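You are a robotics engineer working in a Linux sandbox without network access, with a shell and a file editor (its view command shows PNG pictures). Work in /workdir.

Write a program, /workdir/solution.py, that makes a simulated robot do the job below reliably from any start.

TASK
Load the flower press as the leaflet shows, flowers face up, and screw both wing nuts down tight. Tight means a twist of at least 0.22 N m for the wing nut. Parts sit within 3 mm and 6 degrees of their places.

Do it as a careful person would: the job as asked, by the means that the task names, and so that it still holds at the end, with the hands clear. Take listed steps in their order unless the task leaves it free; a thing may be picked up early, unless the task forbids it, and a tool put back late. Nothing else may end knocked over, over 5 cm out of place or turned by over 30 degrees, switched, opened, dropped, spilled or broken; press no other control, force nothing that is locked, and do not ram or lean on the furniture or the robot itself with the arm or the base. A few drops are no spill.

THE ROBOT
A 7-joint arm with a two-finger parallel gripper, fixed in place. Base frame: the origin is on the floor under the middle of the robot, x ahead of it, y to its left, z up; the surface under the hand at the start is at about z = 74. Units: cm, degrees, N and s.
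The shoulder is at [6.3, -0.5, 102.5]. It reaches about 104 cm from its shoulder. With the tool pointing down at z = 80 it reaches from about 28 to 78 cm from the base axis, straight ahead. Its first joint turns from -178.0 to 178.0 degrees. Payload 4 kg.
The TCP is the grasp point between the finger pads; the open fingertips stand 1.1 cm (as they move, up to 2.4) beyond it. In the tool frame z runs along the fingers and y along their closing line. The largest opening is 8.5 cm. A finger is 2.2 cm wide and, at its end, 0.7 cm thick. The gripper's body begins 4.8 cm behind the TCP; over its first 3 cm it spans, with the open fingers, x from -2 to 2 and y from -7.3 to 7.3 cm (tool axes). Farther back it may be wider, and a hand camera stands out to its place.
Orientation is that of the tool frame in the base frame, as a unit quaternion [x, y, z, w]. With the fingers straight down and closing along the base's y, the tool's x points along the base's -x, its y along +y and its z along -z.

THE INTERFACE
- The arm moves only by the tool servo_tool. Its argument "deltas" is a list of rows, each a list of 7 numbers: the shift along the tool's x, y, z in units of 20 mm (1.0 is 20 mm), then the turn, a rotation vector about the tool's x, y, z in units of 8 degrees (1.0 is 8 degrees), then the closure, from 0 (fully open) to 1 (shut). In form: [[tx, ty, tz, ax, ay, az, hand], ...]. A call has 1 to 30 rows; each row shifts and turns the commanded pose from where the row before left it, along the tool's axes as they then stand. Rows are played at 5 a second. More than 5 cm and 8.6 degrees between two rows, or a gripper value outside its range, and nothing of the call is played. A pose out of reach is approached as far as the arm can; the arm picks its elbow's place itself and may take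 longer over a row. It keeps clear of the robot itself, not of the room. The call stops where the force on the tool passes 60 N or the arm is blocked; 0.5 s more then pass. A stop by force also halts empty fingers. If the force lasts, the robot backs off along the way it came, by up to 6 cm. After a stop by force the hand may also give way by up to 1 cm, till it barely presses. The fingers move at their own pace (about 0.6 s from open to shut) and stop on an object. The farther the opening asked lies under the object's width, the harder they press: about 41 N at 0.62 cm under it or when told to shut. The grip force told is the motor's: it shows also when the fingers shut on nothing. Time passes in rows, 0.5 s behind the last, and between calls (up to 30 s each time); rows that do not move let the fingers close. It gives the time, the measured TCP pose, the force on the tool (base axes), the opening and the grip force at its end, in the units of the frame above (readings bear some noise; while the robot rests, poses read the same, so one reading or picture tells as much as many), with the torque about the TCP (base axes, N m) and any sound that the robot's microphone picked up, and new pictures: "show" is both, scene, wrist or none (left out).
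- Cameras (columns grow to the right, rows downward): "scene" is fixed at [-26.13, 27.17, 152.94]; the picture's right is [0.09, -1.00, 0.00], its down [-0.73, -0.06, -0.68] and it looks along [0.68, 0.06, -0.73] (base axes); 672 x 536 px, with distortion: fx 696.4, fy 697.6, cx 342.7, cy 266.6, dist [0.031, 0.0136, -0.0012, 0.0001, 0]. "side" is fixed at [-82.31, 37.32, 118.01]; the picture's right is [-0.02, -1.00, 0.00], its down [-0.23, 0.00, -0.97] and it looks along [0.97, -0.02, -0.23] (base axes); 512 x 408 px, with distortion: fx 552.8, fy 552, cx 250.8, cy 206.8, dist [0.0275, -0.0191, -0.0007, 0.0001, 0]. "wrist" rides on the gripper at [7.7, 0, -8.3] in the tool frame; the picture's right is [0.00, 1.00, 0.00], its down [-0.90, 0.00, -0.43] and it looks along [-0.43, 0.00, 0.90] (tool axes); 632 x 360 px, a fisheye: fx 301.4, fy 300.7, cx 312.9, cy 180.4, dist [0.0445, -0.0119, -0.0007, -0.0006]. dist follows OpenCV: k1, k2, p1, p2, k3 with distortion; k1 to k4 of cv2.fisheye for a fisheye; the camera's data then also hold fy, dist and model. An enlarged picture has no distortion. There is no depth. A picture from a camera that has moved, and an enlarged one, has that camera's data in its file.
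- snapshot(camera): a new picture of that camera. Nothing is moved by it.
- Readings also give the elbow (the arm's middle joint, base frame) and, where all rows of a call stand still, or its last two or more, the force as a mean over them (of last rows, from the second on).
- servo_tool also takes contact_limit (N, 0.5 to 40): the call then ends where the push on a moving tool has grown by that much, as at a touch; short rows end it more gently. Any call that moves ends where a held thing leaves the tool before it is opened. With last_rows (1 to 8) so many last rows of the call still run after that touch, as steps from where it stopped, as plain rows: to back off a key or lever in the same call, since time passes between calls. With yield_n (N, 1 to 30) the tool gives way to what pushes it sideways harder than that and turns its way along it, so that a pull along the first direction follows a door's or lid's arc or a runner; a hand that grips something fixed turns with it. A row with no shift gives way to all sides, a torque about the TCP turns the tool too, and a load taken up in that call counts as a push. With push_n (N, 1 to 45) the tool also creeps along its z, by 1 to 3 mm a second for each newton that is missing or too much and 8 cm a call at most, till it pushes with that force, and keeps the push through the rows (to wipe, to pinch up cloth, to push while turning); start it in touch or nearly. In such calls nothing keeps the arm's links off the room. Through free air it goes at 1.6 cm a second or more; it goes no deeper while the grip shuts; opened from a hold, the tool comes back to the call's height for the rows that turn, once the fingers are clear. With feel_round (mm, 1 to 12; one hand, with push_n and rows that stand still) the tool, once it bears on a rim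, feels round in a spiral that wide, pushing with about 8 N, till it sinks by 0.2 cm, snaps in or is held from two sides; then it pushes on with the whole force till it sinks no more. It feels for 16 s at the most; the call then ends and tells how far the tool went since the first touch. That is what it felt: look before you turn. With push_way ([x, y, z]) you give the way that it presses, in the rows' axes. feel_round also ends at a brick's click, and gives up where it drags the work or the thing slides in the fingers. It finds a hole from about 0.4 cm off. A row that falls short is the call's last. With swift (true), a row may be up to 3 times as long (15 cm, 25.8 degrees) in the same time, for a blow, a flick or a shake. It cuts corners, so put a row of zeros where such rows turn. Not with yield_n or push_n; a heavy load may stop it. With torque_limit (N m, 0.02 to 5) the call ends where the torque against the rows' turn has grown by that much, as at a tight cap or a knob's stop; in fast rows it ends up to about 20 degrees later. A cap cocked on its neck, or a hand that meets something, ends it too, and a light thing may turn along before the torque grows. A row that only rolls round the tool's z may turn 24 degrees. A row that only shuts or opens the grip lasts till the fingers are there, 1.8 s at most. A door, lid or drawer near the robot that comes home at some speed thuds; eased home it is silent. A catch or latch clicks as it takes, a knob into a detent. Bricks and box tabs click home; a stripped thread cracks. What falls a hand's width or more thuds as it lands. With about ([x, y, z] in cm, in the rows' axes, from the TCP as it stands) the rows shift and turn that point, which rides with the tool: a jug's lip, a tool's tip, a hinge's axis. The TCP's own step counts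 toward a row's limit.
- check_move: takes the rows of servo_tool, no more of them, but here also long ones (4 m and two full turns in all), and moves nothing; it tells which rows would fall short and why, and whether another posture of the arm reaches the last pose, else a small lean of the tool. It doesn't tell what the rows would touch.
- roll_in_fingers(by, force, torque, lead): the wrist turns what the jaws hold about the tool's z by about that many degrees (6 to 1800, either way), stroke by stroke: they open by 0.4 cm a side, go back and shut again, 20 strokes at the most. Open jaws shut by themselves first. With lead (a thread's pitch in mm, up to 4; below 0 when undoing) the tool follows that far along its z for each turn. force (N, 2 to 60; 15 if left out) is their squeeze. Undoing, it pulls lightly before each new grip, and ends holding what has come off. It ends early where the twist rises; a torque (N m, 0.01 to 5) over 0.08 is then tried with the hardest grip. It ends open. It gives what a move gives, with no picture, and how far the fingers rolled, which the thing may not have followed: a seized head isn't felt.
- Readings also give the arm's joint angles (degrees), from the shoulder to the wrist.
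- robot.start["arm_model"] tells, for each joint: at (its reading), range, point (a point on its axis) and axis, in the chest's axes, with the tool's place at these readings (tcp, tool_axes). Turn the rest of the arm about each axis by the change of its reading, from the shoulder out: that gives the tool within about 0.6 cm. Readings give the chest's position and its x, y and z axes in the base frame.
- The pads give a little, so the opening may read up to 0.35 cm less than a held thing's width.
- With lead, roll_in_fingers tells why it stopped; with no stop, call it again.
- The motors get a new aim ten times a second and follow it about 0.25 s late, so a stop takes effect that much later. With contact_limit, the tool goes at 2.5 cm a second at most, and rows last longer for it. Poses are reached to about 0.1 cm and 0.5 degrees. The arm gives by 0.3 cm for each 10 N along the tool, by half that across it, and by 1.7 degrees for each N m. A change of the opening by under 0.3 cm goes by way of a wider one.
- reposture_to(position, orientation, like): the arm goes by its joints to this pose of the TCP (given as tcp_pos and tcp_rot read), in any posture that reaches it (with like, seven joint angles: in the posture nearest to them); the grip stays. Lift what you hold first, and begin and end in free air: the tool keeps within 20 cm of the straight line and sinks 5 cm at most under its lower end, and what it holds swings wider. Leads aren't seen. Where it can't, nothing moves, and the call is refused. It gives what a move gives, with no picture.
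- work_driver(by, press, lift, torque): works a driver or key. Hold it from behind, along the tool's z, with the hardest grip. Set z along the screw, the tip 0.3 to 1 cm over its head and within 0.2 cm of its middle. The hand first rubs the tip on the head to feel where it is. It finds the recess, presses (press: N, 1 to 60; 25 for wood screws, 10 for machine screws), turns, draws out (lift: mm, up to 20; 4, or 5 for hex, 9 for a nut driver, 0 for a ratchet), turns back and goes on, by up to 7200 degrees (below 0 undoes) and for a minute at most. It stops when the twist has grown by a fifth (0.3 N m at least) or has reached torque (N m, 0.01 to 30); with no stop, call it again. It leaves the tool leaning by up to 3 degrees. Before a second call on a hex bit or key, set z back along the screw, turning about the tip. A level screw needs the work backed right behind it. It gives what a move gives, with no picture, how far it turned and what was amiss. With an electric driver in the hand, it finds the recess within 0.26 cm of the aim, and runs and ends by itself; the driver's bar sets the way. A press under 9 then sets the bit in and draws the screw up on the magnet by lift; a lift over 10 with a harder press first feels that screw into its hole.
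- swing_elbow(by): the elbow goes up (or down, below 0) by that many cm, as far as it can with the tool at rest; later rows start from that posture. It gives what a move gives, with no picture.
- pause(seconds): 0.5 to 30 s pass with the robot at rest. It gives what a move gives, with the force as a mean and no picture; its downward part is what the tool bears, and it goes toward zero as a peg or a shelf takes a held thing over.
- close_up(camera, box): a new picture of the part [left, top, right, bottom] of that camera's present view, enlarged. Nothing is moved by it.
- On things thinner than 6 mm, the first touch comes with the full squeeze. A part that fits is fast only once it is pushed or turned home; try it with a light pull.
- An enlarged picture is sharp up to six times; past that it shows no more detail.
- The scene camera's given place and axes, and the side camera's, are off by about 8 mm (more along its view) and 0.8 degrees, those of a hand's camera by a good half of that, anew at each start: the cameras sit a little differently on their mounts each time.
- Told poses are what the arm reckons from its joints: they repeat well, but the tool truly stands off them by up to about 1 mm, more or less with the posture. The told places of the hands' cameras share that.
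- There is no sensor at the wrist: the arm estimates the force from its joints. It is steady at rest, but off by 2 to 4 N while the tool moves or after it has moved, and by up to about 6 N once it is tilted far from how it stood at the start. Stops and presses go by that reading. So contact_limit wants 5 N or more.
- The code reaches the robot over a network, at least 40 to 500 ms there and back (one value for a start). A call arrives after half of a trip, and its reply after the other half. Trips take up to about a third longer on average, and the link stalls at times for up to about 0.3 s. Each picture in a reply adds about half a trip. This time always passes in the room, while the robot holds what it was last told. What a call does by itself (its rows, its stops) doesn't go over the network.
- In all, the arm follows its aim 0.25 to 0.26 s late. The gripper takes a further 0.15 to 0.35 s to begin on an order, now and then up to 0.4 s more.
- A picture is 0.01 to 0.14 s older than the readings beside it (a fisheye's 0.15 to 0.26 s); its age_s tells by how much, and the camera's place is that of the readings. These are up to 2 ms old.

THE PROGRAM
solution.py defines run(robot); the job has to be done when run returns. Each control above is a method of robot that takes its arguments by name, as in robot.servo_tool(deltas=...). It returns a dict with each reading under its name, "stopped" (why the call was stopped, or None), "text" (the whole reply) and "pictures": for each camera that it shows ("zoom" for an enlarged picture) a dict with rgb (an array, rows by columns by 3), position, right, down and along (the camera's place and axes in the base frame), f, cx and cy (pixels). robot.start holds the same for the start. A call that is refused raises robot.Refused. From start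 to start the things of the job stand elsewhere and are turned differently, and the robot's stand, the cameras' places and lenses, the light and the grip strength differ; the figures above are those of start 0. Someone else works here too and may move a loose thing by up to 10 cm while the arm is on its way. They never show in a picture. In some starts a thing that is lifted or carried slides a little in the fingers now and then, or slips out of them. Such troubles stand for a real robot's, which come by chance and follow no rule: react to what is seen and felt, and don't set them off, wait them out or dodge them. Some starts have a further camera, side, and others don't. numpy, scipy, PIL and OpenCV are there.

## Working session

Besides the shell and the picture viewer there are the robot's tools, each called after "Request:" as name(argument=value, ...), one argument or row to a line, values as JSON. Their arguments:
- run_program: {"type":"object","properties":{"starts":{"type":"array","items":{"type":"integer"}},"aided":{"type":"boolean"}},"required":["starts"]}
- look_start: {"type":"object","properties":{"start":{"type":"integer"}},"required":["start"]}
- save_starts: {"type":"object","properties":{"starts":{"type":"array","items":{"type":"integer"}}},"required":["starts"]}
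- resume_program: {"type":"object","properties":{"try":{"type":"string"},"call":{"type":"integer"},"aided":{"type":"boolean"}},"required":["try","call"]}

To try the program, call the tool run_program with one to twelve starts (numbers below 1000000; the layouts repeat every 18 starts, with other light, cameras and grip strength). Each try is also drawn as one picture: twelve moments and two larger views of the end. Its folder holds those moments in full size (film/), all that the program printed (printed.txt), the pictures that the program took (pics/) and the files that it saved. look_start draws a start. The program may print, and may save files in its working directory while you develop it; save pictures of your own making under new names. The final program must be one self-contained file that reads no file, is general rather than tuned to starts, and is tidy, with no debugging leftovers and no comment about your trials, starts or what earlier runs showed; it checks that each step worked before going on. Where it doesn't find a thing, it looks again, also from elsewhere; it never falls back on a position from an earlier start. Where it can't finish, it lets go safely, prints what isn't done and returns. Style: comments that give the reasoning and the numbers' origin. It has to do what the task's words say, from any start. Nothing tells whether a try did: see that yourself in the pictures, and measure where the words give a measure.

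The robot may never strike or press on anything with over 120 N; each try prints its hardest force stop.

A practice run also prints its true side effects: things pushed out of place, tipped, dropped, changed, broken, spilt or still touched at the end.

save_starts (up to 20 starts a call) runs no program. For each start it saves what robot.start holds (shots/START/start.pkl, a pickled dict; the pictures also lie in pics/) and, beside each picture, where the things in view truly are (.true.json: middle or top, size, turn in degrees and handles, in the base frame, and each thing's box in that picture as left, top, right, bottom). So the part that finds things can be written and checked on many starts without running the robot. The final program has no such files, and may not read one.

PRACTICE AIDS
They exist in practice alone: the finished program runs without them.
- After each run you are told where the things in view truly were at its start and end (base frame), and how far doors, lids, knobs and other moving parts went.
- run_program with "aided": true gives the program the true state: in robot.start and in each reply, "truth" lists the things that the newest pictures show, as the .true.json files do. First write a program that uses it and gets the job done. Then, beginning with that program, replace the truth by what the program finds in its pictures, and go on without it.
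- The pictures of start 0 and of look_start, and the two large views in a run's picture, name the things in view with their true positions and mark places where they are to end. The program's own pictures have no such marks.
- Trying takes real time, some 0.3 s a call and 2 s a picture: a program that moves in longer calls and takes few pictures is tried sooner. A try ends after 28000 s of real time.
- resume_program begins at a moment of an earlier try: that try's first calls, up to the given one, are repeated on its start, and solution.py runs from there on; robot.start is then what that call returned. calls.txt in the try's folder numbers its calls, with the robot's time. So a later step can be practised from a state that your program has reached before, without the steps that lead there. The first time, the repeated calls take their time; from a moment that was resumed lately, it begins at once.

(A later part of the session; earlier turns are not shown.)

```bash
cd /workdir && wc -l src/*.py && grep -n "def " src/g_job.py src/h_nuts.py src/d_finding.py
```

```text
   190 src/a_geometry.py
    98 src/b_models.py
   150 src/c_vision.py
   356 src/d_finding.py
   192 src/e_arm.py
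   196 src/f_planning.py
   530 src/g_job.py
   209 src/h_nuts.py
  1921 total
src/g_job.py:25:    def __init__(self, robot):
src/g_job.py:34:    def solids(self, without=None):
src/g_job.py:38:    def ground(self, without=None):
src/g_job.py:41:    def travel(self, target):
src/g_job.py:48:    def carry(self, *targets):
src/g_job.py:62:    def look(self, point, radius, without=None):
src/g_job.py:70:    def views_of(self, point, radius, without=None, attempt=0):
src/g_job.py:92:    def find_board(self):
src/g_job.py:107:    def place_board(self, plates, z):
src/g_job.py:113:    def wide_views(self, attempt=0):
src/g_job.py:124:    def calibrate(self, attempt):
src/g_job.py:153:    def on_press(self, place):
src/g_job.py:156:    def on_leaflet(self, place):
src/g_job.py:161:    def plates_in(self, views):
src/g_job.py:167:    def looks(seen):
src/g_job.py:172:    def wanted(self, names):
src/g_job.py:176:    def note_plates(self, views):
src/g_job.py:187:    def check_plates(self, views):
src/g_job.py:196:    def note_fallen(self, views, name, place):
src/g_job.py:201:        def is_new(face):
src/g_job.py:214:    def missing(self, name):
src/g_job.py:218:    def note_small(self, views, name, attempt):
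src/g_job.py:220:        def is_new(place, apart):
src/g_job.py:241:    def inspect(self, name, place, attempt=0):
src/g_job.py:243:        def from_side(side):
src/g_job.py:255:    def prepare(self, attempt):
src/g_job.py:266:    def find_studs(self, attempt):
src/g_job.py:278:    def seat(self, x):
src/g_job.py:283:    def release_pose(self, hold, seat, ground):
src/g_job.py:301:    def take(self, part, seat):
src/g_job.py:308:        def next_step(hold):
src/g_job.py:343:    def lift_off(self):
src/g_job.py:356:    def look_in_hand(self):
src/g_job.py:368:        def within_pads(poses):
src/g_job.py:389:    def sight_stud(self, tool, x):
src/g_job.py:406:    def thread_on(self, x):
src/g_job.py:414:            def tool_at(height):
src/g_job.py:439:    def slide_down(self, end):
src/g_job.py:456:    def let_go(self, rise=3):
src/g_job.py:465:    def lay_down(self):
src/g_job.py:497:    def look_at_seat(self, x, radius, attempt):
src/g_job.py:509:    def check_seated(self, name, x, attempt):
src/h_nuts.py:4:    def start_nut(self, x):
src/h_nuts.py:8:        def turn_about_stud(degrees, **options):
src/h_nuts.py:23:    def on_stud(self, at):
src/h_nuts.py:28:    def find_nut(self, x, z, view=None):
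src/h_nuts.py:41:    def stroke(self, x, at, end, step, **options):
src/h_nuts.py:64:    def tighten(self, x, at, stops=2):
src/h_nuts.py:87:    def make_fast(self, attempt, at=None):
src/h_nuts.py:99:    def fit_next(self, *parts):
src/h_nuts.py:105:        def rank(part):
src/h_nuts.py:123:    def free_hand(self):
src/h_nuts.py:140:    def withdraw(self):
src/h_nuts.py:150:    def try_again(self, attempt):
src/h_nuts.py:175:    def check_first_nut(self, attempt):
src/h_nuts.py:181:    def load(self):
src/h_nuts.py:189:def insist(step, tries):
src/h_nuts.py:200:def run(robot):
src/d_finding.py:5:def overhead(view, image, frame, half, cell):
src/d_finding.py:14:def peaks(score, least, apart):
src/d_finding.py:24:def find_plates(view, frame, half):
src/d_finding.py:33:    def at(values, x, y):
src/d_finding.py:36:    def step(values, x, y):
src/d_finding.py:55:def board_from_plates(plates, z):
src/d_finding.py:78:def plate_looks(view, face):
src/d_finding.py:80:    def logs(xs, ys):
src/d_finding.py:90:def sight_plates(views, frame, half):
src/d_finding.py:113:def find_fallen(views, name, frame, others):
src/d_finding.py:129:    def poses_of(values):
src/d_finding.py:135:    def merit(values, margin):
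src/d_finding.py:162:def fit_plate(name, at, views, reach):
src/d_finding.py:169:def tint(view, name):
src/d_finding.py:175:def likeness(view, name, frame, half, cell):
src/d_finding.py:183:    def edge_round(radius, width):
src/d_finding.py:194:def find_small(views, name, frame, half):
src/d_finding.py:203:def meeting_point(views, pixels):
src/d_finding.py:213:    def __init__(self, view, name, point):
src/d_finding.py:228:    def centred(self, outlines):
src/d_finding.py:240:    def compare(self, shape, at):
src/d_finding.py:248:def poses_by_silhouette(views, name, point):
src/d_finding.py:254:    def judged(attitude):
src/d_finding.py:259:    def best(attitudes):
src/d_finding.py:275:def poses_of_washer(views, place, ground, others):
src/d_finding.py:305:def best_pose(views, name, guesses):
src/d_finding.py:322:def undistorted(picture):
src/d_finding.py:331:def told_camera(picture):
src/d_finding.py:336:def solve_mount(sightings):
src/d_finding.py:343:    def mount(values):
src/d_finding.py:346:    def misses(values):
```

```bash
cd /workdir && sed -n 1,330p src/g_job.py
```

```text
# ---------------------------------------------------------------- the job

# The leaflet's steps 2 to 12, as (part, its place along the press).
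STEPS = [(name, 0) for name in ("felt pad", "yellow card", "felt pad", "blue card", "felt pad", "pink card",
                                "felt pad", "lid")]
STEPS += [(name, x) for name in SMALL for x in (-STUD_X, STUD_X)]
# Hand camera views that cover the board, as the tool's x, y and heading on it, 23 cm up. Each column of
# risers is seen with three headings and from four places, which the camera's calibration needs.
SURVEY = [(-17, -6, 180), (-19, -9, 90), (-11, -6, 0), (17, -6, 0), (19, -9, 90), (11, -6, 180), (0, -7, 90)]
TRIES = 9           # for each step: three rounds of the three survey places
CLEAR_HEIGHT = 15   # the TCP's height over the board at which the fingertips are 6 cm over the studs
STACK_TOP = BASE_THICK + sum(THICKNESS.get(name, 0) for name, x in STEPS if x >= 0)  # the washers' upper faces
CLEAR_OF_WINGS = WING_SPAN + 1.1  # the opening at which the fingers can roll round a nut
FIRST_ROLL = -155   # a nut is set on with the wrist wound back, 20 short of its limit, for a long first stroke
# The task asks for 0.22 N m. The arm reckons the twist from its joints and may be off by 0.15 N m.
STOP_TWIST = 0.4
# How far under its width each part is gripped; 0.62 gives the full 41 N. Cards buckle, so they get the least.
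SQUEEZE = {"felt pad": 0.25, "yellow card": 0.2, "blue card": 0.2, "pink card": 0.2, "lid": 0.35, "buffer": 0.6,
           "washer": 0.6, "wing nut": 1.3}


class Job:
    def __init__(self, robot):
        self.robot, self.arm = robot, Arm(robot)
        self.board = self.press = self.held = self.in_work = None
        self.loose, self.fitted = [], []
        self.lost = []   # parts that have to be found anew, as they were last known
        self.tried = []  # the tool's poses in the tries at the present step

    # ------------------------------------------------------------ getting about

    def solids(self, without=None):
        return ([solid.placed(self.board) for solid in BOARD] + [solid.placed(self.press) for solid in PRESS]
                + [solid for part in self.loose + self.fitted if part is not without for solid in part.solids])

    def ground(self, without=None):
        return Ground(self.board, self.solids(without))

    def travel(self, target):
        """To the target in a straight line if that keeps 2 cm off everything, else up, across and down."""
        arm, ground, points = self.arm, self.ground(), np.vstack(hand_points(round(self.arm.gap, 1)))
        lifts = [(tool[2, 3], ground.lift(tool, points, 2) + 1.5) for tool in arm.path(arm.tool, target, 1.5)]
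        height = max([z + lift for z, lift in lifts if lift > 0], default=0)
        arm.go(*[arm.at_height(end, height) for end in (arm.tool, target) if end[2, 3] < height], target)

    def carry(self, *targets):
        """Takes the held part by way of these poses. It rises no sooner than it must, so that it cannot fall far."""
        arm, hold, ground = self.arm, self.held, self.ground()
        points = np.vstack([*hand_points(hold.width), *(apply(hold.at, solid.skin(1)) for solid in hold.shape.solids)])
        line = [arm.tool]
        for target in targets:
            line += arm.path(line[-1], target, 2.5)
        # Things lie up to 1.9 cm high, and may have been moved. What is known is passed with 1.2 cm to spare.
        heights = [tool[2, 3] + max(ground.lift(tool, points, 2) + 1.2,
                                    self.board[2, 3] + 2.3 - apply(tool, points)[:, 2].min()) for tool in line]
        heights = maximum_filter1d(heights, 3)
        heights = np.minimum(np.maximum.accumulate(heights), np.maximum.accumulate(heights[::-1])[::-1])
        arm.go(*[arm.at_height(tool, height) for tool, height in zip(line, heights)], targets[-1], stride=3)

    def look(self, point, radius, without=None):
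        """A close-up that knows what else may hide the things round the point."""
        view = self.arm.look(point, radius)
        line = np.linspace(point, view.eye, 12)
        view.screens += [solid.placed(shift(z=-0.1)) for solid in self.solids(without)
                         if (line @ solid.normals.T - solid.offsets).max(axis=1).min() < radius]
        return view

    def views_of(self, point, radius, without=None, attempt=0):
        """Two close-ups of a ball round the point, from 7 cm apart; a later attempt takes them from elsewhere."""
        arm, ground, solids = self.arm, self.ground(), self.solids(without)
        outward = unit(np.cross(point - arm.shoulder, EZ))
        ball = point + raised(circle(1, corners=6), 0.2)
        options = []
        for lean, way in itertools.product((0, 12, 24, 36), range(0, 360, 30)):
            centred = shift(*point) @ turn(outward, lean) @ pointing_down((0, 0, 0), heading(self.board[:3, 0]) + way)
            pair = [centred @ shift(-3.5, y, -5 - radius) for y in (-3.5, 3.5)]
            if all(arm.reaches(tool, 135) and ground.hand_lift(tool, OPEN) < -1 for tool in pair):
                hidden = sum(solid.hides(ball, (tool @ arm.mount)[:3, 3]).mean() for tool in pair for solid in solids)
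                options.append((lean / 12 + 4 * hidden + angle_between(centred[:3, 0], arm.tool[:3, 0]) / 120, pair))
        if not options:
            raise Setback("a place is out of the hand camera's reach")
        views = []
        for tool in sorted(options, key=lambda option: option[0])[3 * attempt % len(options)][1]:
            self.travel(tool)
            views.append(self.look(point, radius, without))
        return views

    # ------------------------------------------------------------ finding things

    def find_board(self):
        """Roughly, from the plates that a fixed camera shows; if need be with the arm out of its way."""
        pictures = self.robot.start["pictures"]
        for aside in (-25, 50, None):
            for camera in [name for name in ("scene", "side") if name in pictures]:
                view = undistorted(pictures[camera])
                z = TABLE_TOP + BOARD_THICK
                middle = view.on_level(view.centre, z + 1.1) if camera == "scene" else (*self.arm.tool[:2, 3], z + 1.1)
                with contextlib.suppress(Setback):
                    return self.place_board(find_plates(view, level(middle), 55), z)
            if aside:
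                self.arm.go(turn(EZ, aside) @ self.arm.tool)
                pictures = {"scene": self.arm.ask("snapshot", camera="scene")["pictures"]["scene"]}
        raise Setback("the board with the press is not in sight")

    def place_board(self, plates, z):
        board, count = board_from_plates(plates, z)
        if count < 4:
            raise Setback("too few plates lie as the board holds them")
        self.board = self.press = board

    def wide_views(self, attempt=0):
        """The board from above; a later attempt sees it from other places."""
        self.arm.grip(OPEN)
        places = SURVEY if apply(inverse(self.board), self.arm.tool[:3, 3])[0] < 0 else SURVEY[::-1]
        dx, dy = [(0, 0), (4, -4), (-4, 3)][attempt % 3]
        views = []
        for x, y, way in places:
            self.travel(self.arm.drawn_in(self.board @ pointing_down((x + dx, y + dy, 23), way)))
            views.append(self.arm.look(apply(self.arm.tool, (0, 0, 22)), 30))
        return views

    def calibrate(self, attempt):
        """Finds the hand camera's true mount and colour cast and the board's exact place; returns the views."""
        arm = self.arm
        arm.stand_up()
        views = arm.match_readings(self.wide_views(attempt))
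        plates = self.plates_in(views)
        self.place_board([seen[0][1] for seen in plates], self.board[2, 3])
        plates = [seen for seen in plates if len(seen) > 1]
        mount, miss = solve_mount(plates)
        if miss > 0.6:
            raise Setback("the hand camera's views do not agree")
        # Turning the hand cannot tell the camera's place along the tool, but the fingertips in the picture do.
        arm.mount = mount
        arm.grip(6.0)
        view = arm.look(apply(arm.tool, (1, 0, 1)), 5)
        view.screens = []
        for z in np.arange(-1.6, 1.7, 0.2):  # going out along the plain pads, the first edge is their end
            at, share = fit(fingertip_shape(arm.gap), view.tool @ shift(z=z), [view], 0.2, [0, 0, 1, 0, 0, 0])
            if share > 0.8:
                break
        else:
            raise Setback("the fingertips do not show clearly")
        arm.grip(OPEN)
        arm.mount = inverse(at) @ view.tool @ mount
        # Half of the plates are grey felt, and the others' colours lie to both sides of that.
        red, blue = np.median([self.looks(seen)[:2] for seen in plates], axis=0)
        arm.white = arm.white * np.exp([red, 0, -blue])
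        return [arm.view(view.picture) for view in views]

    def on_press(self, place):
        return np.abs(apply(inverse(self.press), place)[:2] / (8, 3)).max() < 1

    def on_leaflet(self, place):
        """What seems to lie there is one of the leaflet's drawings."""
        x, y, _ = apply(inverse(self.board), place)
        return abs(x) < 24 and y > LEAFLET_Y

    def plates_in(self, views):
        """The sightings of all loose plates."""
        return [seen for seen in sight_plates(views, self.board @ shift(0, -5, RISER_HEIGHT + 0.3), 40)
                if not self.on_press(seen[0][1][:3, 3]) and not self.on_leaflet(seen[0][1][:3, 3])]

    @staticmethod
    def looks(seen):
        """A plate's colours in its darkest view, as glare bleaches them, and its pattern."""
        return np.append(min((looks for _, _, looks in seen), key=lambda looks: looks[0])[1:3],
                         np.mean([looks[3] for _, _, looks in seen]))

    def wanted(self, names):
        """One entry for each part with one of these names that is not in the press yet."""
        return [name for name, _ in STEPS[len(self.fitted):] if name in names]

    def note_plates(self, views):
        """Notes the plates that lie flat and free, sharing out the names by their looks."""
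        plates, names = self.plates_in(views), self.wanted(PLATES)
        unlike = np.array([[np.linalg.norm(self.looks(seen) - LOOKS[name]) for name in names] for seen in plates])
        for row, column in zip(*linear_sum_assignment(unlike.reshape(-1, len(names)) ** 2)):
            name, seen = names[column], plates[row]
            at, share = best_of(fit(SHAPES[name], face @ shift(z=-THICKNESS[name]), [view for view, _, _ in seen],
                                    0.4, [1, 1, 1, 5, 5, 5]) for _, face, _ in seen)
            if share > 0.55 and unlike[row, column] < 0.25:
                self.loose.append(Part(name, levelled(at)))

    def check_plates(self, views):
        """Forgets the loose plates that are no longer where they were, and follows those that were only nudged."""
        for part in [part for part in self.loose if part.name in PLATES]:
            at, share = fit_plate(part.name, part.at, views, 0.6)
            if share > 0.7:
                part.at = at
            elif share < 0.3:  # with more than that it is rather covered than gone
                self.loose.remove(part)

    def note_fallen(self, views, name, place):
        """Finds a plate that has slipped or been shifted near this place; it may lean on something."""
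        others = [part for part in self.loose if part.name in PLATES]
        known = [part.at @ shift(z=THICKNESS[part.name]) for part in others] + [self.seat(0)]

        def is_new(face):
            return all(distance(face, other) > 0.6 or abs(face[:3, 0] @ other[:3, 0]) < 0.99 for other in known)

        faces = find_fallen(views, name, level((*place[:2], self.board[2, 3]), heading(self.board[:3, 0])), others)
        fits = [fit_plate(name, face @ shift(z=-THICKNESS[name]), views, 0.3) for face in filter(is_new, faces)]
        fits = [(at, share - 0.015 * rank) for rank, (at, share) in enumerate(fits)
                if is_new(at @ shift(z=THICKNESS[name]))]
        at, share = best_of(fits + [(None, 0)])
        if share < 0.45:
            raise Setback(f"the {name} is not in sight")
        self.loose.append(Part(name, at if at[:3, 0] @ self.board[:3, 0] > 0 else at @ turn(EZ, 180)))
        return self.loose[-1]

    def missing(self, name):
        """How many parts of this name are still wanted and not known to lie anywhere."""
        return len(self.wanted([name])) - sum(part.name == name for part in self.loose)

    def note_small(self, views, name, attempt):
        """Looks closely for the missing parts of this name: where they were last, and where the views suggest."""
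        def is_new(place, apart):
            twins = [part for part in self.loose + self.fitted if part.name == name]
            return all(np.linalg.norm(place - part.middle) > apart for part in twins)

        count = self.missing(name)
        if not count:
            return
        last = [part.middle for part in self.lost if part.name == name][::-1][:2]
        last = [place + (self.ground().lift(np.eye(4), [place], 0) + 0.5) * EZ for place in last]
        # A part that has slipped from the fingers may lie on the stack as well as on the board.
        low = [place for place in find_small(views, name, self.board @ shift(0, -5, 0.6), 40)
               if not self.on_press(place) and not self.on_leaflet(place) and is_new(place, 1.5)]
        high = [place for place in find_small(views, name, self.seat(0) @ shift(z=0.6), 10)
                if self.on_press(place) and is_new(place, 1.2)]
        for place in last[:count] + low[:count] + high[:1] + low[count:count + 2] + last[1:]:
            if self.missing(name) and is_new(place, 1):
                with contextlib.suppress(Setback):
                    part = self.inspect(name, place, attempt)
                    if is_new(part.middle, 0.4) and not (name == "wing nut" and self.on_stud(part.at)):
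                        self.loose.append(part)

    def inspect(self, name, place, attempt=0):
        """The small part that lies near this place. Glare may spoil a pair of views, so it is tried from two sides."""
        def from_side(side):
            views = self.views_of(place, 3.5, attempt=side)
            if name != "washer":
                return Part(name, best_pose(views, name, poses_by_silhouette(views, name, place)))
            others = [part.middle for part in self.loose + self.fitted if part.name in RINGS]
            return Part(name, best_pose(views, name, poses_of_washer(views, place, self.ground(), others)))

        try:
            return from_side(attempt)
        except Setback:
            return from_side(attempt + 1)

    def prepare(self, attempt):
        self.loose = []
        views = self.calibrate(attempt)
        self.note_plates(views)
        if self.loose:
            plates = [part.at for part in self.loose]
            self.place_board(plates, np.median([at[2, 3] for at in plates]) - RISER_HEIGHT)
        self.find_studs(attempt)
        for name in SMALL:
            self.note_small(views, name, attempt)

    def find_studs(self, attempt):
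        views = self.views_of(apply(self.press, (0, 0, STUD_TOP - 2)), 8.5, attempt=attempt)
        for view in views:
            view.screens = view.screens[:8]
        at = search(STUDS, self.press, views[0], [0.4, 0.4, 0, 0, 0, 2], 0.06)
        at, share = fit(STUDS, at, views, 0.12, [1, 1, 0.02, 0, 0, 5])
        if share < 0.5:
            raise Setback("the studs do not show clearly")
        self.press = at

    # ------------------------------------------------------------ moving a part

    def seat(self, x):
        """Where the next part comes to rest at this place along the press."""
        under = [THICKNESS.get(name, 0) for name, place in STEPS[:len(self.fitted)] if place in (0, x)]
        return self.press @ shift(x, 0, BASE_THICK + sum(under))

    def release_pose(self, hold, seat, ground):
        """The pose at which the held part is let go on the studs, or None if the hand cannot bring it there.

        A nut is set on the stud's tip. Other parts go down till the fingertips are just over the stack.
        """
        arm, tip = self.arm, self.press[2, 3] + STUD_TOP
        if angle_between(hold.at[:3, 2], -EZ) > {"wing nut": 8, "buffer": 30, "washer": 53}.get(hold.name, 45):
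            return None
        if hold.name == "wing nut":
            at = shift(z=tip - seat[2, 3]) @ seat
            return at @ turn(EZ, arm.roll(hold.tool(at)) - FIRST_ROLL)
        options = [seat] if hold.name in PLATES else [seat @ turn(EZ, way) for way in range(0, 360, 20)]
        for at in sorted(options, key=lambda at: angle_between(hold.tool(at)[:3, 0], arm.tool[:3, 0])):
            at = shift(z=max(0.0, hold.lift(ground, at)) + 0.1) @ at
            if at[2, 3] < tip - 0.3 and all(arm.reaches(shift(z=z) @ hold.tool(at), 140) for z in (0, 6)):
                return at
        return None

    def take(self, part, seat):
        arm, ground = self.arm, self.ground(without=part)
        # The part's own height is known better than the board's, so what it lies on is set to meet it.
        sunk = ground.lift(part.at, part.shape.corners, 0)
        if abs(sunk) < 0.2:
            ground.to_board = shift(z=sunk) @ ground.to_board

        def next_step(hold):
            tool = hold.tool(part.at)
            cost = 1.5 * sum(distance(tool, other) < 1.2 and angle_between(tool[:3, 1], other[:3, 1]) < 6
                             for other in self.tried)
            if self.release_pose(hold, seat, ground) is not None:
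                return cost
            lean = hold.lean_left()
            return cost + (10 if lean is None else 1.5 + lean / 16)

        grasp = choose_grasp(part, arm, ground, next_step)
        if grasp is None:
            raise Setback(f"there was no room to take the {part.name}")
        hold, tool = grasp
        self.tried.append(hold.tool(part.at))
        arm.grip(hold.opening)
        self.travel(tool @ shift(z=-3))
        view = self.look(part.middle, part.shape.radius + 1, without=part)
        at, share = best_of(fit(part.shape, at, [view], 0.2, [1, 1, 1, 5, 5, 5 * (part.name not in RINGS)])
                            for at in (part.at, search(part.shape, part.at, view, [0.3, 0.3, 0.3, 0, 0, 0], 0.07)))
        # On its riser a plate meets 0.94 of its edges or more, and still 0.7 if it has been slid along.
        if share < (0.8 if part.name in PLATES and len(self.tried) == 1 else SEEN):
            raise Setback(f"the {part.name} is no longer where it was")
        tool, part.at = levelled(at) @ inverse(part.at) @ tool, levelled(at)
```

```bash
cd /workdir && sed -n 330,530p src/g_job.py && cat src/h_nuts.py
```

```text
        tool, part.at = levelled(at) @ inverse(part.at) @ tool, levelled(at)
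        if arm.creep(tool @ shift(z=-0.15)):
            raise Setback(f"the fingers met something on the way to the {part.name}")
        arm.settle(tool)
        arm.grip(hold.width - SQUEEZE[part.name])
        if not arm.gripping or abs(arm.gap - hold.width) > 0.5:
            raise Setback(f"the fingers did not close on the {part.name}")
        error = inverse(arm.tool) @ tool
        hold.at = shift(error[0, 3], 0, error[2, 3]) @ hold.at
        self.loose.remove(part)
        self.held = hold
        self.lift_off()

    def lift_off(self):
        """Lifts the part just taken. A plate that hangs on a stud is levelled first, or it would lift the press."""
        arm, hold = self.arm, self.held
        at, ways = arm.tool @ hold.at, []
        for x, stud in itertools.product((-STUD_X, STUD_X), repeat=2):
            hole = apply(at, (x, 0, 0))
            if hold.name in PLATES and np.linalg.norm((hole - self.seat(stud)[:3, 3])[:2]) < 0.5:
                top = apply(at, hold.shape.corners)[:, 2].max()
                ways = [hold.tool(level((*hole[:2], top), heading(at[:3, 0])) @ shift(-x))]
        arm.go(*ways, shift(z=3 if ways else 1.5) @ (ways or [arm.tool])[0], stride=1)
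        if not arm.gripping:
            raise Setback(f"the {hold.name} has slipped from the fingers")

    def look_in_hand(self):
        """Finds the held part anew, as it may have slid or swung between the pads; returns the view."""
        arm, hold = self.arm, self.held
        if not arm.gripping:
            raise Setback(f"the {hold.name} has slipped from the fingers")
        plate, at = hold.name in PLATES, arm.tool @ hold.at
        if hold.name in RINGS:  # like the other parts, it then has its y along the closing line
            at = at @ turn(EZ, heading(hold.at[1, :3]) - 90)
        view = arm.look(apply(at, hold.shape.middle) - (0 if plate else 0.8 * EZ), 9 if plate else 3.4)
        closing = np.eye(3)[np.abs(arm.tool[:3, 1] @ at[:3, :3]).argmax()]
        spread = [1, 1, 1, *20 * closing + 4] * np.append(np.ones(5), hold.name not in RINGS)

        def within_pads(poses):
            """A small part's middle is at most half its height off the pads; what looks alike beyond is another."""
            x, _, z = moved(inverse(view.tool) @ poses, [hold.shape.middle])[:, 0].T
            off = np.hypot(np.maximum(np.abs(x) - 1.1, 0), np.maximum(z - fingertip(arm.gap), 0))
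            return plate | (off < hold.shape.middle[2] + 0.4)

        fits = [fit(hold.shape, at, [view], 0.2, spread)]
        if fits[0][1] < 0.8:
            swings = [closing * step * (4 if plate else 12) for step in range(-6, 7)]
            for swing in swings + [EZ * spin for spin in (-30, -15, 15, 30) if hold.name == "wing nut"]:
                near = search(hold.shape, at @ nudged(hold.shape, [0, 0, 0, *swing])[0], view,
                              [*1.5 * (1 - closing), 0, 0, 0], 0.1, within_pads)
                near, share = fit(hold.shape, near, [view], 0.2, spread)
                # A washer swung by 70 degrees has the same outline again, so the smaller swing is preferred.
                fits.append((near, share - 0.002 * angle_between(near[:3, 2], at[:3, 2])))
        found, share = best_of(fits)
        if share < SEEN - 0.1:
            raise Setback(f"the {hold.name} does not show in the hand")
        hold.at = inverse(view.tool) @ found
        return view

    def sight_stud(self, tool, x):
        """From this pose, drawn back till the camera sees past the held part, finds both that and the stud anew."""
        arm, hold = self.arm, self.held
        tip = apply(self.press, raised(circle(0.6, (x, 0), 8), STUD_TOP))
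        for _ in range(10):
            eye = (tool @ arm.mount)[:3, 3]
            if not any(solid.placed(tool @ hold.at).hides(tip, eye).any() for solid in hold.shape.solids):
                break
            tool = shift(*-0.3 * unit(tool[:3, 0] * (1, 1, 0))) @ tool
        self.carry(tool)
        view = self.look_in_hand()
        view.screens += [solid.placed(view.tool @ hold.at) for solid in hold.shape.solids]
        stud = search(STUD, self.press @ shift(x), view, [0.2, 0.2, 0, 0, 0, 0], 0.03)
        stud, share = fit(STUD, stud, [view], 0.06, [1, 1, 0, 0, 0, 0])
        if share > 0.5:
            self.press = stud @ shift(-x)

    def thread_on(self, x):
        """Brings the held part down over the stud or studs; says whether the hand could hold it that way."""
        arm, hold, plate = self.arm, self.held, self.held.name in PLATES
        for _ in range(4):
            end = self.release_pose(hold, self.seat(x), self.ground())
            if end is None:
                return False

            def tool_at(height):
                """The tool's pose that has the part's underside so far over the studs' tips."""
                return hold.tool(shift(z=self.press[2, 3] + STUD_TOP + height - end[2, 3]) @ end)

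            planned = hold.at
            if plate:
                # It comes over the studs end first: a plate that falls on them sideways may turn over.
                along = apply(inverse(self.press), (arm.tool @ hold.at)[:3, 3])[0]
                in_line = arm.drawn_in(shift(*np.sign(along) * 17 * self.press[:3, 0]) @ tool_at(-3))
                self.carry(*([in_line] if abs(along) > 12 else []), tool_at(1.3))
                self.look_in_hand()
            else:
                self.sight_stud(tool_at(1.5), x)
            if angle_between(hold.at[:3, 2], planned[:3, 2]) > 5:  # it has swung, so the hand leans and looks again
                continue
            end = self.release_pose(hold, self.seat(x), self.ground())
            if end is None:
                return False
            arm.go(tool_at(0.3), stride=1)
            arm.settle(tool_at(0.25))
            if self.start_nut(x) if hold.name == "wing nut" else self.slide_down(end):
                return True
            arm.go(shift(z=2) @ arm.tool, stride=1)
        raise Setback(f"the {hold.name} does not go onto the studs")

    def slide_down(self, end):
        """Lowers the held part over the studs' tips and on to its end pose; says whether it went on."""
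        arm, hold, before = self.arm, self.held, self.held.at
        rest = max(0.0, self.press[2, 3] + STUD_TOP - 1 - end[2, 3])
        # A part that misses a stud is stopped by it, or gives way in the fingers; 1 cm down that shows.
        if arm.creep(hold.tool(shift(z=rest) @ end), stride=0.2, limit=6):
            return False
        self.look_in_hand()
        gave = apply(hold.at, hold.shape.middle) - apply(before, hold.shape.middle)
        swung = angle_between(hold.at[:3, 2], before[:3, 2])
        if np.linalg.norm(gave) > 0.35 or swung > (2.5 if hold.name in PLATES else 9):
            return False
        hold.at = before
        if rest:
            arm.creep(hold.tool(end))
        return True

    def let_go(self, rise=3):
        """Opens and rises; returns the part as it was left."""
        hold, self.held = self.held, None
        part = self.in_work = Part(hold.name, self.arm.tool @ hold.at)
        self.arm.grip(hold.opening)
        if rise:
            self.arm.go(shift(z=rise) @ self.arm.tool, stride=1.5)
        return part

    def lay_down(self):
        """Sets the held part on a free place, upright if the hand can turn it so far, to take it anew."""
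        arm, hold, ground = self.arm, self.held, self.ground()
        if hold.name in PLATES:
            places = [(self.board @ shift(x, y, RISER_HEIGHT), [np.eye(4)]) for x, y in RISERS]
        else:
            lean = hold.lean_left()
            if lean is None:
                # It stays as it hangs under upright fingers, closing toward the robot: the hand can then lean
                # along the board, where it has the most room.
                ways = [pointing_down((0, 0, 0), way) @ pose(hold.at[:3, :3]) for way in (0, 180)]
            else:
                ways = [turn(EZ, way) @ hold.resting(lean) for way in range(0, 360, 30)]
            places = [(self.board @ shift(x, y), ways) for x in range(-12, 13, 2) for y in range(-18, 3, 2)]
        room = hold.shape.corners * (1, 1, 0) if hold.name in PLATES else np.zeros((1, 3))
        options = []
        for place, ways in places:
            if ground.lift(place, room, 0.8 if hold.name in PLATES else 2.8) < 0.1:
                for way in ways:
                    at = place @ shift(z=0.05 - apply(way, hold.shape.corners)[:, 2].min()) @ way
                    rise, tool = max(0.0, hold.lift(ground, at)), hold.tool(at)
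                    if rise < hold.drop + 0.1 and arm.reaches(tool, 135) and arm.reaches(shift(z=6) @ tool, 135):
                        cost = distance(place, self.board @ shift(y=-13)) / 20 + abs(arm.roll(tool)) / 150 + 3 * rise
                        options.append((cost, shift(z=rise) @ tool))
        if not options:
            raise Setback(f"no free place for the {hold.name}")
        tool = min(options, key=lambda option: option[0])[1]
        self.carry(shift(z=2) @ tool)
        if not arm.creep(tool):
            arm.settle(tool)
        return self.let_go()

    def look_at_seat(self, x, radius, attempt):
        """A close-up from over the press; a later attempt has the light from another side."""
        arm = self.arm
        arm.grip(OPEN)
        way = heading(arm.tool[:3, 0]) if attempt == 0 else heading(self.press[:3, 0]) + 90 * attempt
        for way in (way, way + 90, way + 180):
            over = pointing_down(apply(self.press, (x, 0, STUD_TOP + 7)), way) @ shift(-2)
            if arm.reaches(over, 160):
                break
        self.travel(over)
        return arm.look(apply(self.press, (x, 0, STUD_TOP - 1.5)), radius)

    def check_seated(self, name, x, attempt):
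        """The pose of the plate or ring, if it lies on its seat."""
        seat, plate = self.seat(x), name in PLATES
        view = self.look_at_seat(x, 9 if plate else 3, attempt)
        if plate:
            press, share = fit(STUDS, self.press, [view], 0.15, [1, 1, 0, 0, 0, 5])
            if share > 0.5:
                self.press, seat = press, press @ inverse(self.press) @ seat
        at, share = fit(SHAPES[name], seat, [view], 0.15, [1, 1, 0.3, 1, 1, 5 * plate])
        # The part under it has the same outline, so the colour on top has to be the right one as well.
        face = at @ shift(z=THICKNESS[name])
        if plate:
            under = self.fitted[-1].name if self.fitted else "lid"  # the base is of the lid's wood
            looks = plate_looks(view, face)[1:]
            right = np.linalg.norm(looks - LOOKS[name]) < np.linalg.norm(looks - LOOKS[under])
            right &= name == "lid" or (looks[2] > 0.02) == (name != "felt pad")  # glare bleaches cards, but not flowers
        else:
            redness = np.median(sample(tint(view, "buffer"), view.project(apply(face, raised(circle(0.65), 0)))[None]))
            right = (redness > 0.25) == (name == "buffer")
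        if share < 0.65 or distance(at, seat) > 0.3 or at[2, 3] < seat[2, 3] - 0.16 or tilt_of(at) > 2.5 or not right:
            raise Setback(f"the {name} does not lie on its seat")
        return seat

    # ------------------------------------------------------------ the wing nuts

    def start_nut(self, x):
        """Presses the held nut lightly on the stud and turns it as far as the wrist goes; says whether it took."""
        arm, axis = self.arm, self.press @ shift(x)

        def turn_about_stud(degrees, **options):
            start = inverse(axis) @ arm.tool
            steps = np.linspace(0, degrees, int(abs(degrees) / 8) + 2)[1:]
            return arm.follow([axis @ turn(EZ, -step) @ start for step in steps], torque_limit=STOP_TWIST, **options)

        arm.creep(shift(z=-0.45) @ arm.tool, stride=0.15, limit=5)
        if not turn_about_stud(-2 * FIRST_ROLL - 6, push_n=5):
            with contextlib.suppress(Setback):
                at = self.find_nut(x, axis[2, 3] + STUD_TOP - 0.3)
                if at[2, 3] < axis[2, 3] + STUD_TOP - 0.12:  # the stud's tip is in its hole
                    self.held.at = inverse(arm.tool) @ at
                    return True
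        turn_about_stud(FIRST_ROLL - arm.roll(arm.tool))  # off the thread again, or lifting it would lift the press
        return False

    def on_stud(self, at):
        """Whether a nut at this pose sits square on a stud. It may then be on the thread, and must not be lifted."""
        x, y, z = apply(inverse(self.press), at[:3, 3])
        return tilt_of(at) < 8 and np.hypot(abs(x) - STUD_X, y) < 0.4 and z > STACK_TOP - 0.5

    def find_nut(self, x, z, view=None):
        """The pose of the nut that sits on this stud at about this height."""
        shape, place = SHAPES["wing nut"], np.append(self.seat(x)[:2, 3], z)
        view = view or self.arm.look(place + 0.8 * EZ, 3)
        # A held nut turns by no more than 34 degrees between the pads; at other headings they would hide its wings.
        ways = heading((view.tool @ self.held.at)[:3, 0]) + np.array([-30, 0, 30]) if self.held else range(0, 180, 30)
        # The arm's error changes by up to 2 mm as the wrist rolls, so the nut is also sought to the sides.
        guesses = [search(shape, level(place, way), view, [0.21, 0.21, 0.51, 0, 0, 16], 0.1) for way in ways]
        at, share = best_of(fit(shape, guess, [view], 0.15, [1, 1, 1, 5, 5, 20]) for guess in guesses)
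        if share < SEEN or not self.on_stud(at):
            raise Setback("the wing nut does not sit square on its stud")
        return at

    def stroke(self, x, at, end, step, **options):
        """Turns the nut by about half a turn, till the wrist's roll is at end; returns its pose and if it bound.

        The fingers take it by the hub, with the wings between them: where the hub slips, the pads' edges
        drive the wings.
        """
        arm = self.arm
        tool = pointing_down((*self.seat(x)[:2, 3], at[2, 3] + 0.3 + fingertip(2 * HUB_RADIUS)), heading(at[:3, 0]))
        if not 60 <= (end - arm.roll(tool)) * np.sign(end) < 240:
            tool = tool @ turn(EZ, 180)
        if distance(arm.tool, tool) > 1:
            self.travel(shift(z=2.5) @ tool)
            arm.creep(tool)
        else:
            arm.roll_by(arm.roll(tool) - arm.roll(arm.tool))
        arm.settle(tool, within=0.07)
        arm.grip(0)
        if abs(arm.gap - 2 * HUB_RADIUS) > 0.6:
            raise Setback("the fingers did not close on the wing nut's hub")
        bound = arm.roll_by(end - arm.roll(arm.tool), step, **options)
        arm.grip(CLEAR_OF_WINGS)
        return self.find_nut(x, at[2, 3]), bound

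    def tighten(self, x, at, stops=2):
        """Screws the nut down till the torque has stopped so many strokes in a row; returns its pose."""
        arm, in_a_row = self.arm, 0
        tip, washer = self.press[2, 3] + STUD_TOP, self.press[2, 3] + STACK_TOP
        arm.grip(CLEAR_OF_WINGS)
        for _ in range(26):  # the 0.9 cm of 1 mm thread take 18 half turns
            # While the nut is high it may not have taken yet, so it is pressed on. Near the washer the rows
            # are short, as a stop takes effect 0.25 s late.
            press = {"push_n": 5} if at[2, 3] > tip - 0.22 else {}
            step = 22.5 if at[2, 3] > washer + 0.25 else 10
            at, bound = self.stroke(x, at, 90, step, torque_limit=STOP_TWIST, **press)
            in_a_row = in_a_row + 1 if bound else 0
            if in_a_row == stops and at[2, 3] < washer + 0.3:
                arm.go(shift(z=4) @ arm.tool)
                return at
            if in_a_row == 3:  # it binds before it is down, so it is undone, to be started anew
                for _ in range(int((tip - at[2, 3]) / 0.05)):
                    at = self.stroke(x, at, -90, 22.5)[0]
                in_a_row = 0
        raise Setback("the wing nut does not get tight")

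    # ------------------------------------------------------------ the whole

    def make_fast(self, attempt, at=None):
        """Notes the next part as fitted if it is on its seat; a nut that is on its stud is screwed down first."""
        name, x = STEPS[len(self.fitted)]
        if name == "wing nut":
            if at is None:
                at = self.find_nut(x, self.seat(x)[2, 3] + 0.4, self.look_at_seat(x, 3, attempt))
            at = self.tighten(x, at)
        else:
            at = self.check_seated(name, x, attempt)
        self.fitted.append(Part(name, at))
        self.in_work, self.tried = None, []

    def fit_next(self, *parts):
        name, x = STEPS[len(self.fitted)]
        parts = parts or [part for part in self.loose if part.name == name]
        if not parts:
            raise Setback(f"no {name} is in sight")

        def rank(part):
            """One that lies in the way at the stud goes first, else a near one that lies level."""
            away = np.linalg.norm((part.middle - self.seat(x)[:3, 3])[:2])
            return away > 4, away + tilt_of(part.at)

        part = min(parts, key=rank)
        for _ in range(4):
            self.in_work = part
            self.take(part, self.seat(x))
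            if self.thread_on(x):
                return self.make_fast(0, self.let_go(0 if name == "wing nut" else 3).at)
            part = self.lay_down()
            if name not in PLATES:
                self.arm.grip(OPEN)
                part = self.inspect(name, part.middle)
            self.loose.append(part)
        raise Setback(f"the {name} cannot be held as it goes on")

    def free_hand(self):
        """Sets down what the fingers hold, if anything, and rises clear."""
        arm = self.arm
        if self.held and arm.gripping:
            arm.go(arm.drawn_in(shift(z=2) @ arm.tool), stride=1)
            with contextlib.suppress(Setback):
                self.look_in_hand()
            self.lay_down()
        elif self.held:
            self.in_work = Part(self.held.name, arm.tool @ self.held.at)
        self.held = None
        if arm.reading["grip_force"] > 1:
            arm.grip(min(arm.gap + 1.1, OPEN))
        if self.board is not None and arm.tool[2, 3] < self.board[2, 3] + CLEAR_HEIGHT - 1:
            back = arm.drawn_in(arm.tool @ shift(z=-2.5))
            arm.go(back, arm.at_height(back, max(back[2, 3], self.board[2, 3] + CLEAR_HEIGHT)), stride=2)

    def withdraw(self):
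        """As free_hand; a part for which no free place is found is lowered till it touches, and let go there."""
        try:
            self.free_hand()
        except TROUBLES:
            if self.held:
                self.arm.creep(self.arm.at_height(self.arm.tool, self.board[2, 3]))
                self.let_go()
            self.free_hand()

    def try_again(self, attempt):
        """After a setback the part may be on its seat after all. If not, it is looked for.

        Every third time all small parts are found anew, as one that was moved may be in the way.
        """
        self.free_hand()
        with contextlib.suppress(Setback):
            return self.make_fast(attempt)
        self.free_hand()
        name, views = STEPS[len(self.fitted)][0], self.wide_views(attempt - 1)
        if attempt % 3 == 0:
            self.lost += [part for part in self.loose if part.name in SMALL and part is not self.in_work]
        if self.in_work and self.in_work not in self.lost:
            self.lost.append(self.in_work)
        self.loose = [part for part in self.loose if part not in self.lost]
        self.check_plates(views)
        for small in SMALL:
            self.note_small(views, small, attempt - 1)
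        if name in PLATES and self.missing(name):
            last_seen = self.in_work.middle if self.in_work else self.press[:3, 3]
            return self.fit_next(self.note_fallen(views, name, last_seen))
        if self.missing(name) and attempt < 4:  # its twin could get tangled with it
            raise Setback(f"a {name} is not in sight")
        self.fit_next()

    def check_first_nut(self, attempt):
        """Drawing down one end of the lid may slacken the nut at the other."""
        self.free_hand()
        at = self.find_nut(-STUD_X, self.fitted[-2].at[2, 3], self.look_at_seat(-STUD_X, 3, attempt))
        self.tighten(-STUD_X, at, stops=1)

    def load(self):
        self.find_board()
        insist(self.prepare, 3)
        while len(self.fitted) < len(STEPS):
            insist(lambda attempt: self.try_again(attempt) if attempt else self.fit_next(), TRIES)
        insist(self.check_first_nut, 3)


def insist(step, tries):
    """Calls step(attempt) till it works."""
    for attempt in range(tries):
        try:
            return step(attempt)
        except TROUBLES as trouble:
            if attempt == tries - 1:
                raise
            print(f"Trying again: {trouble}.")


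def run(robot):
    job = Job(robot)
    try:
        job.load()
        print("The press is loaded and both wing nuts are tight.")
    except TROUBLES as trouble:
        left = ", ".join(name for name, _ in STEPS[len(job.fitted):]) or "the last check of the first wing nut"
        print(f"Stopped: {trouble}. Not done: {left}.")
    with contextlib.suppress(*TROUBLES):
        job.withdraw()
```

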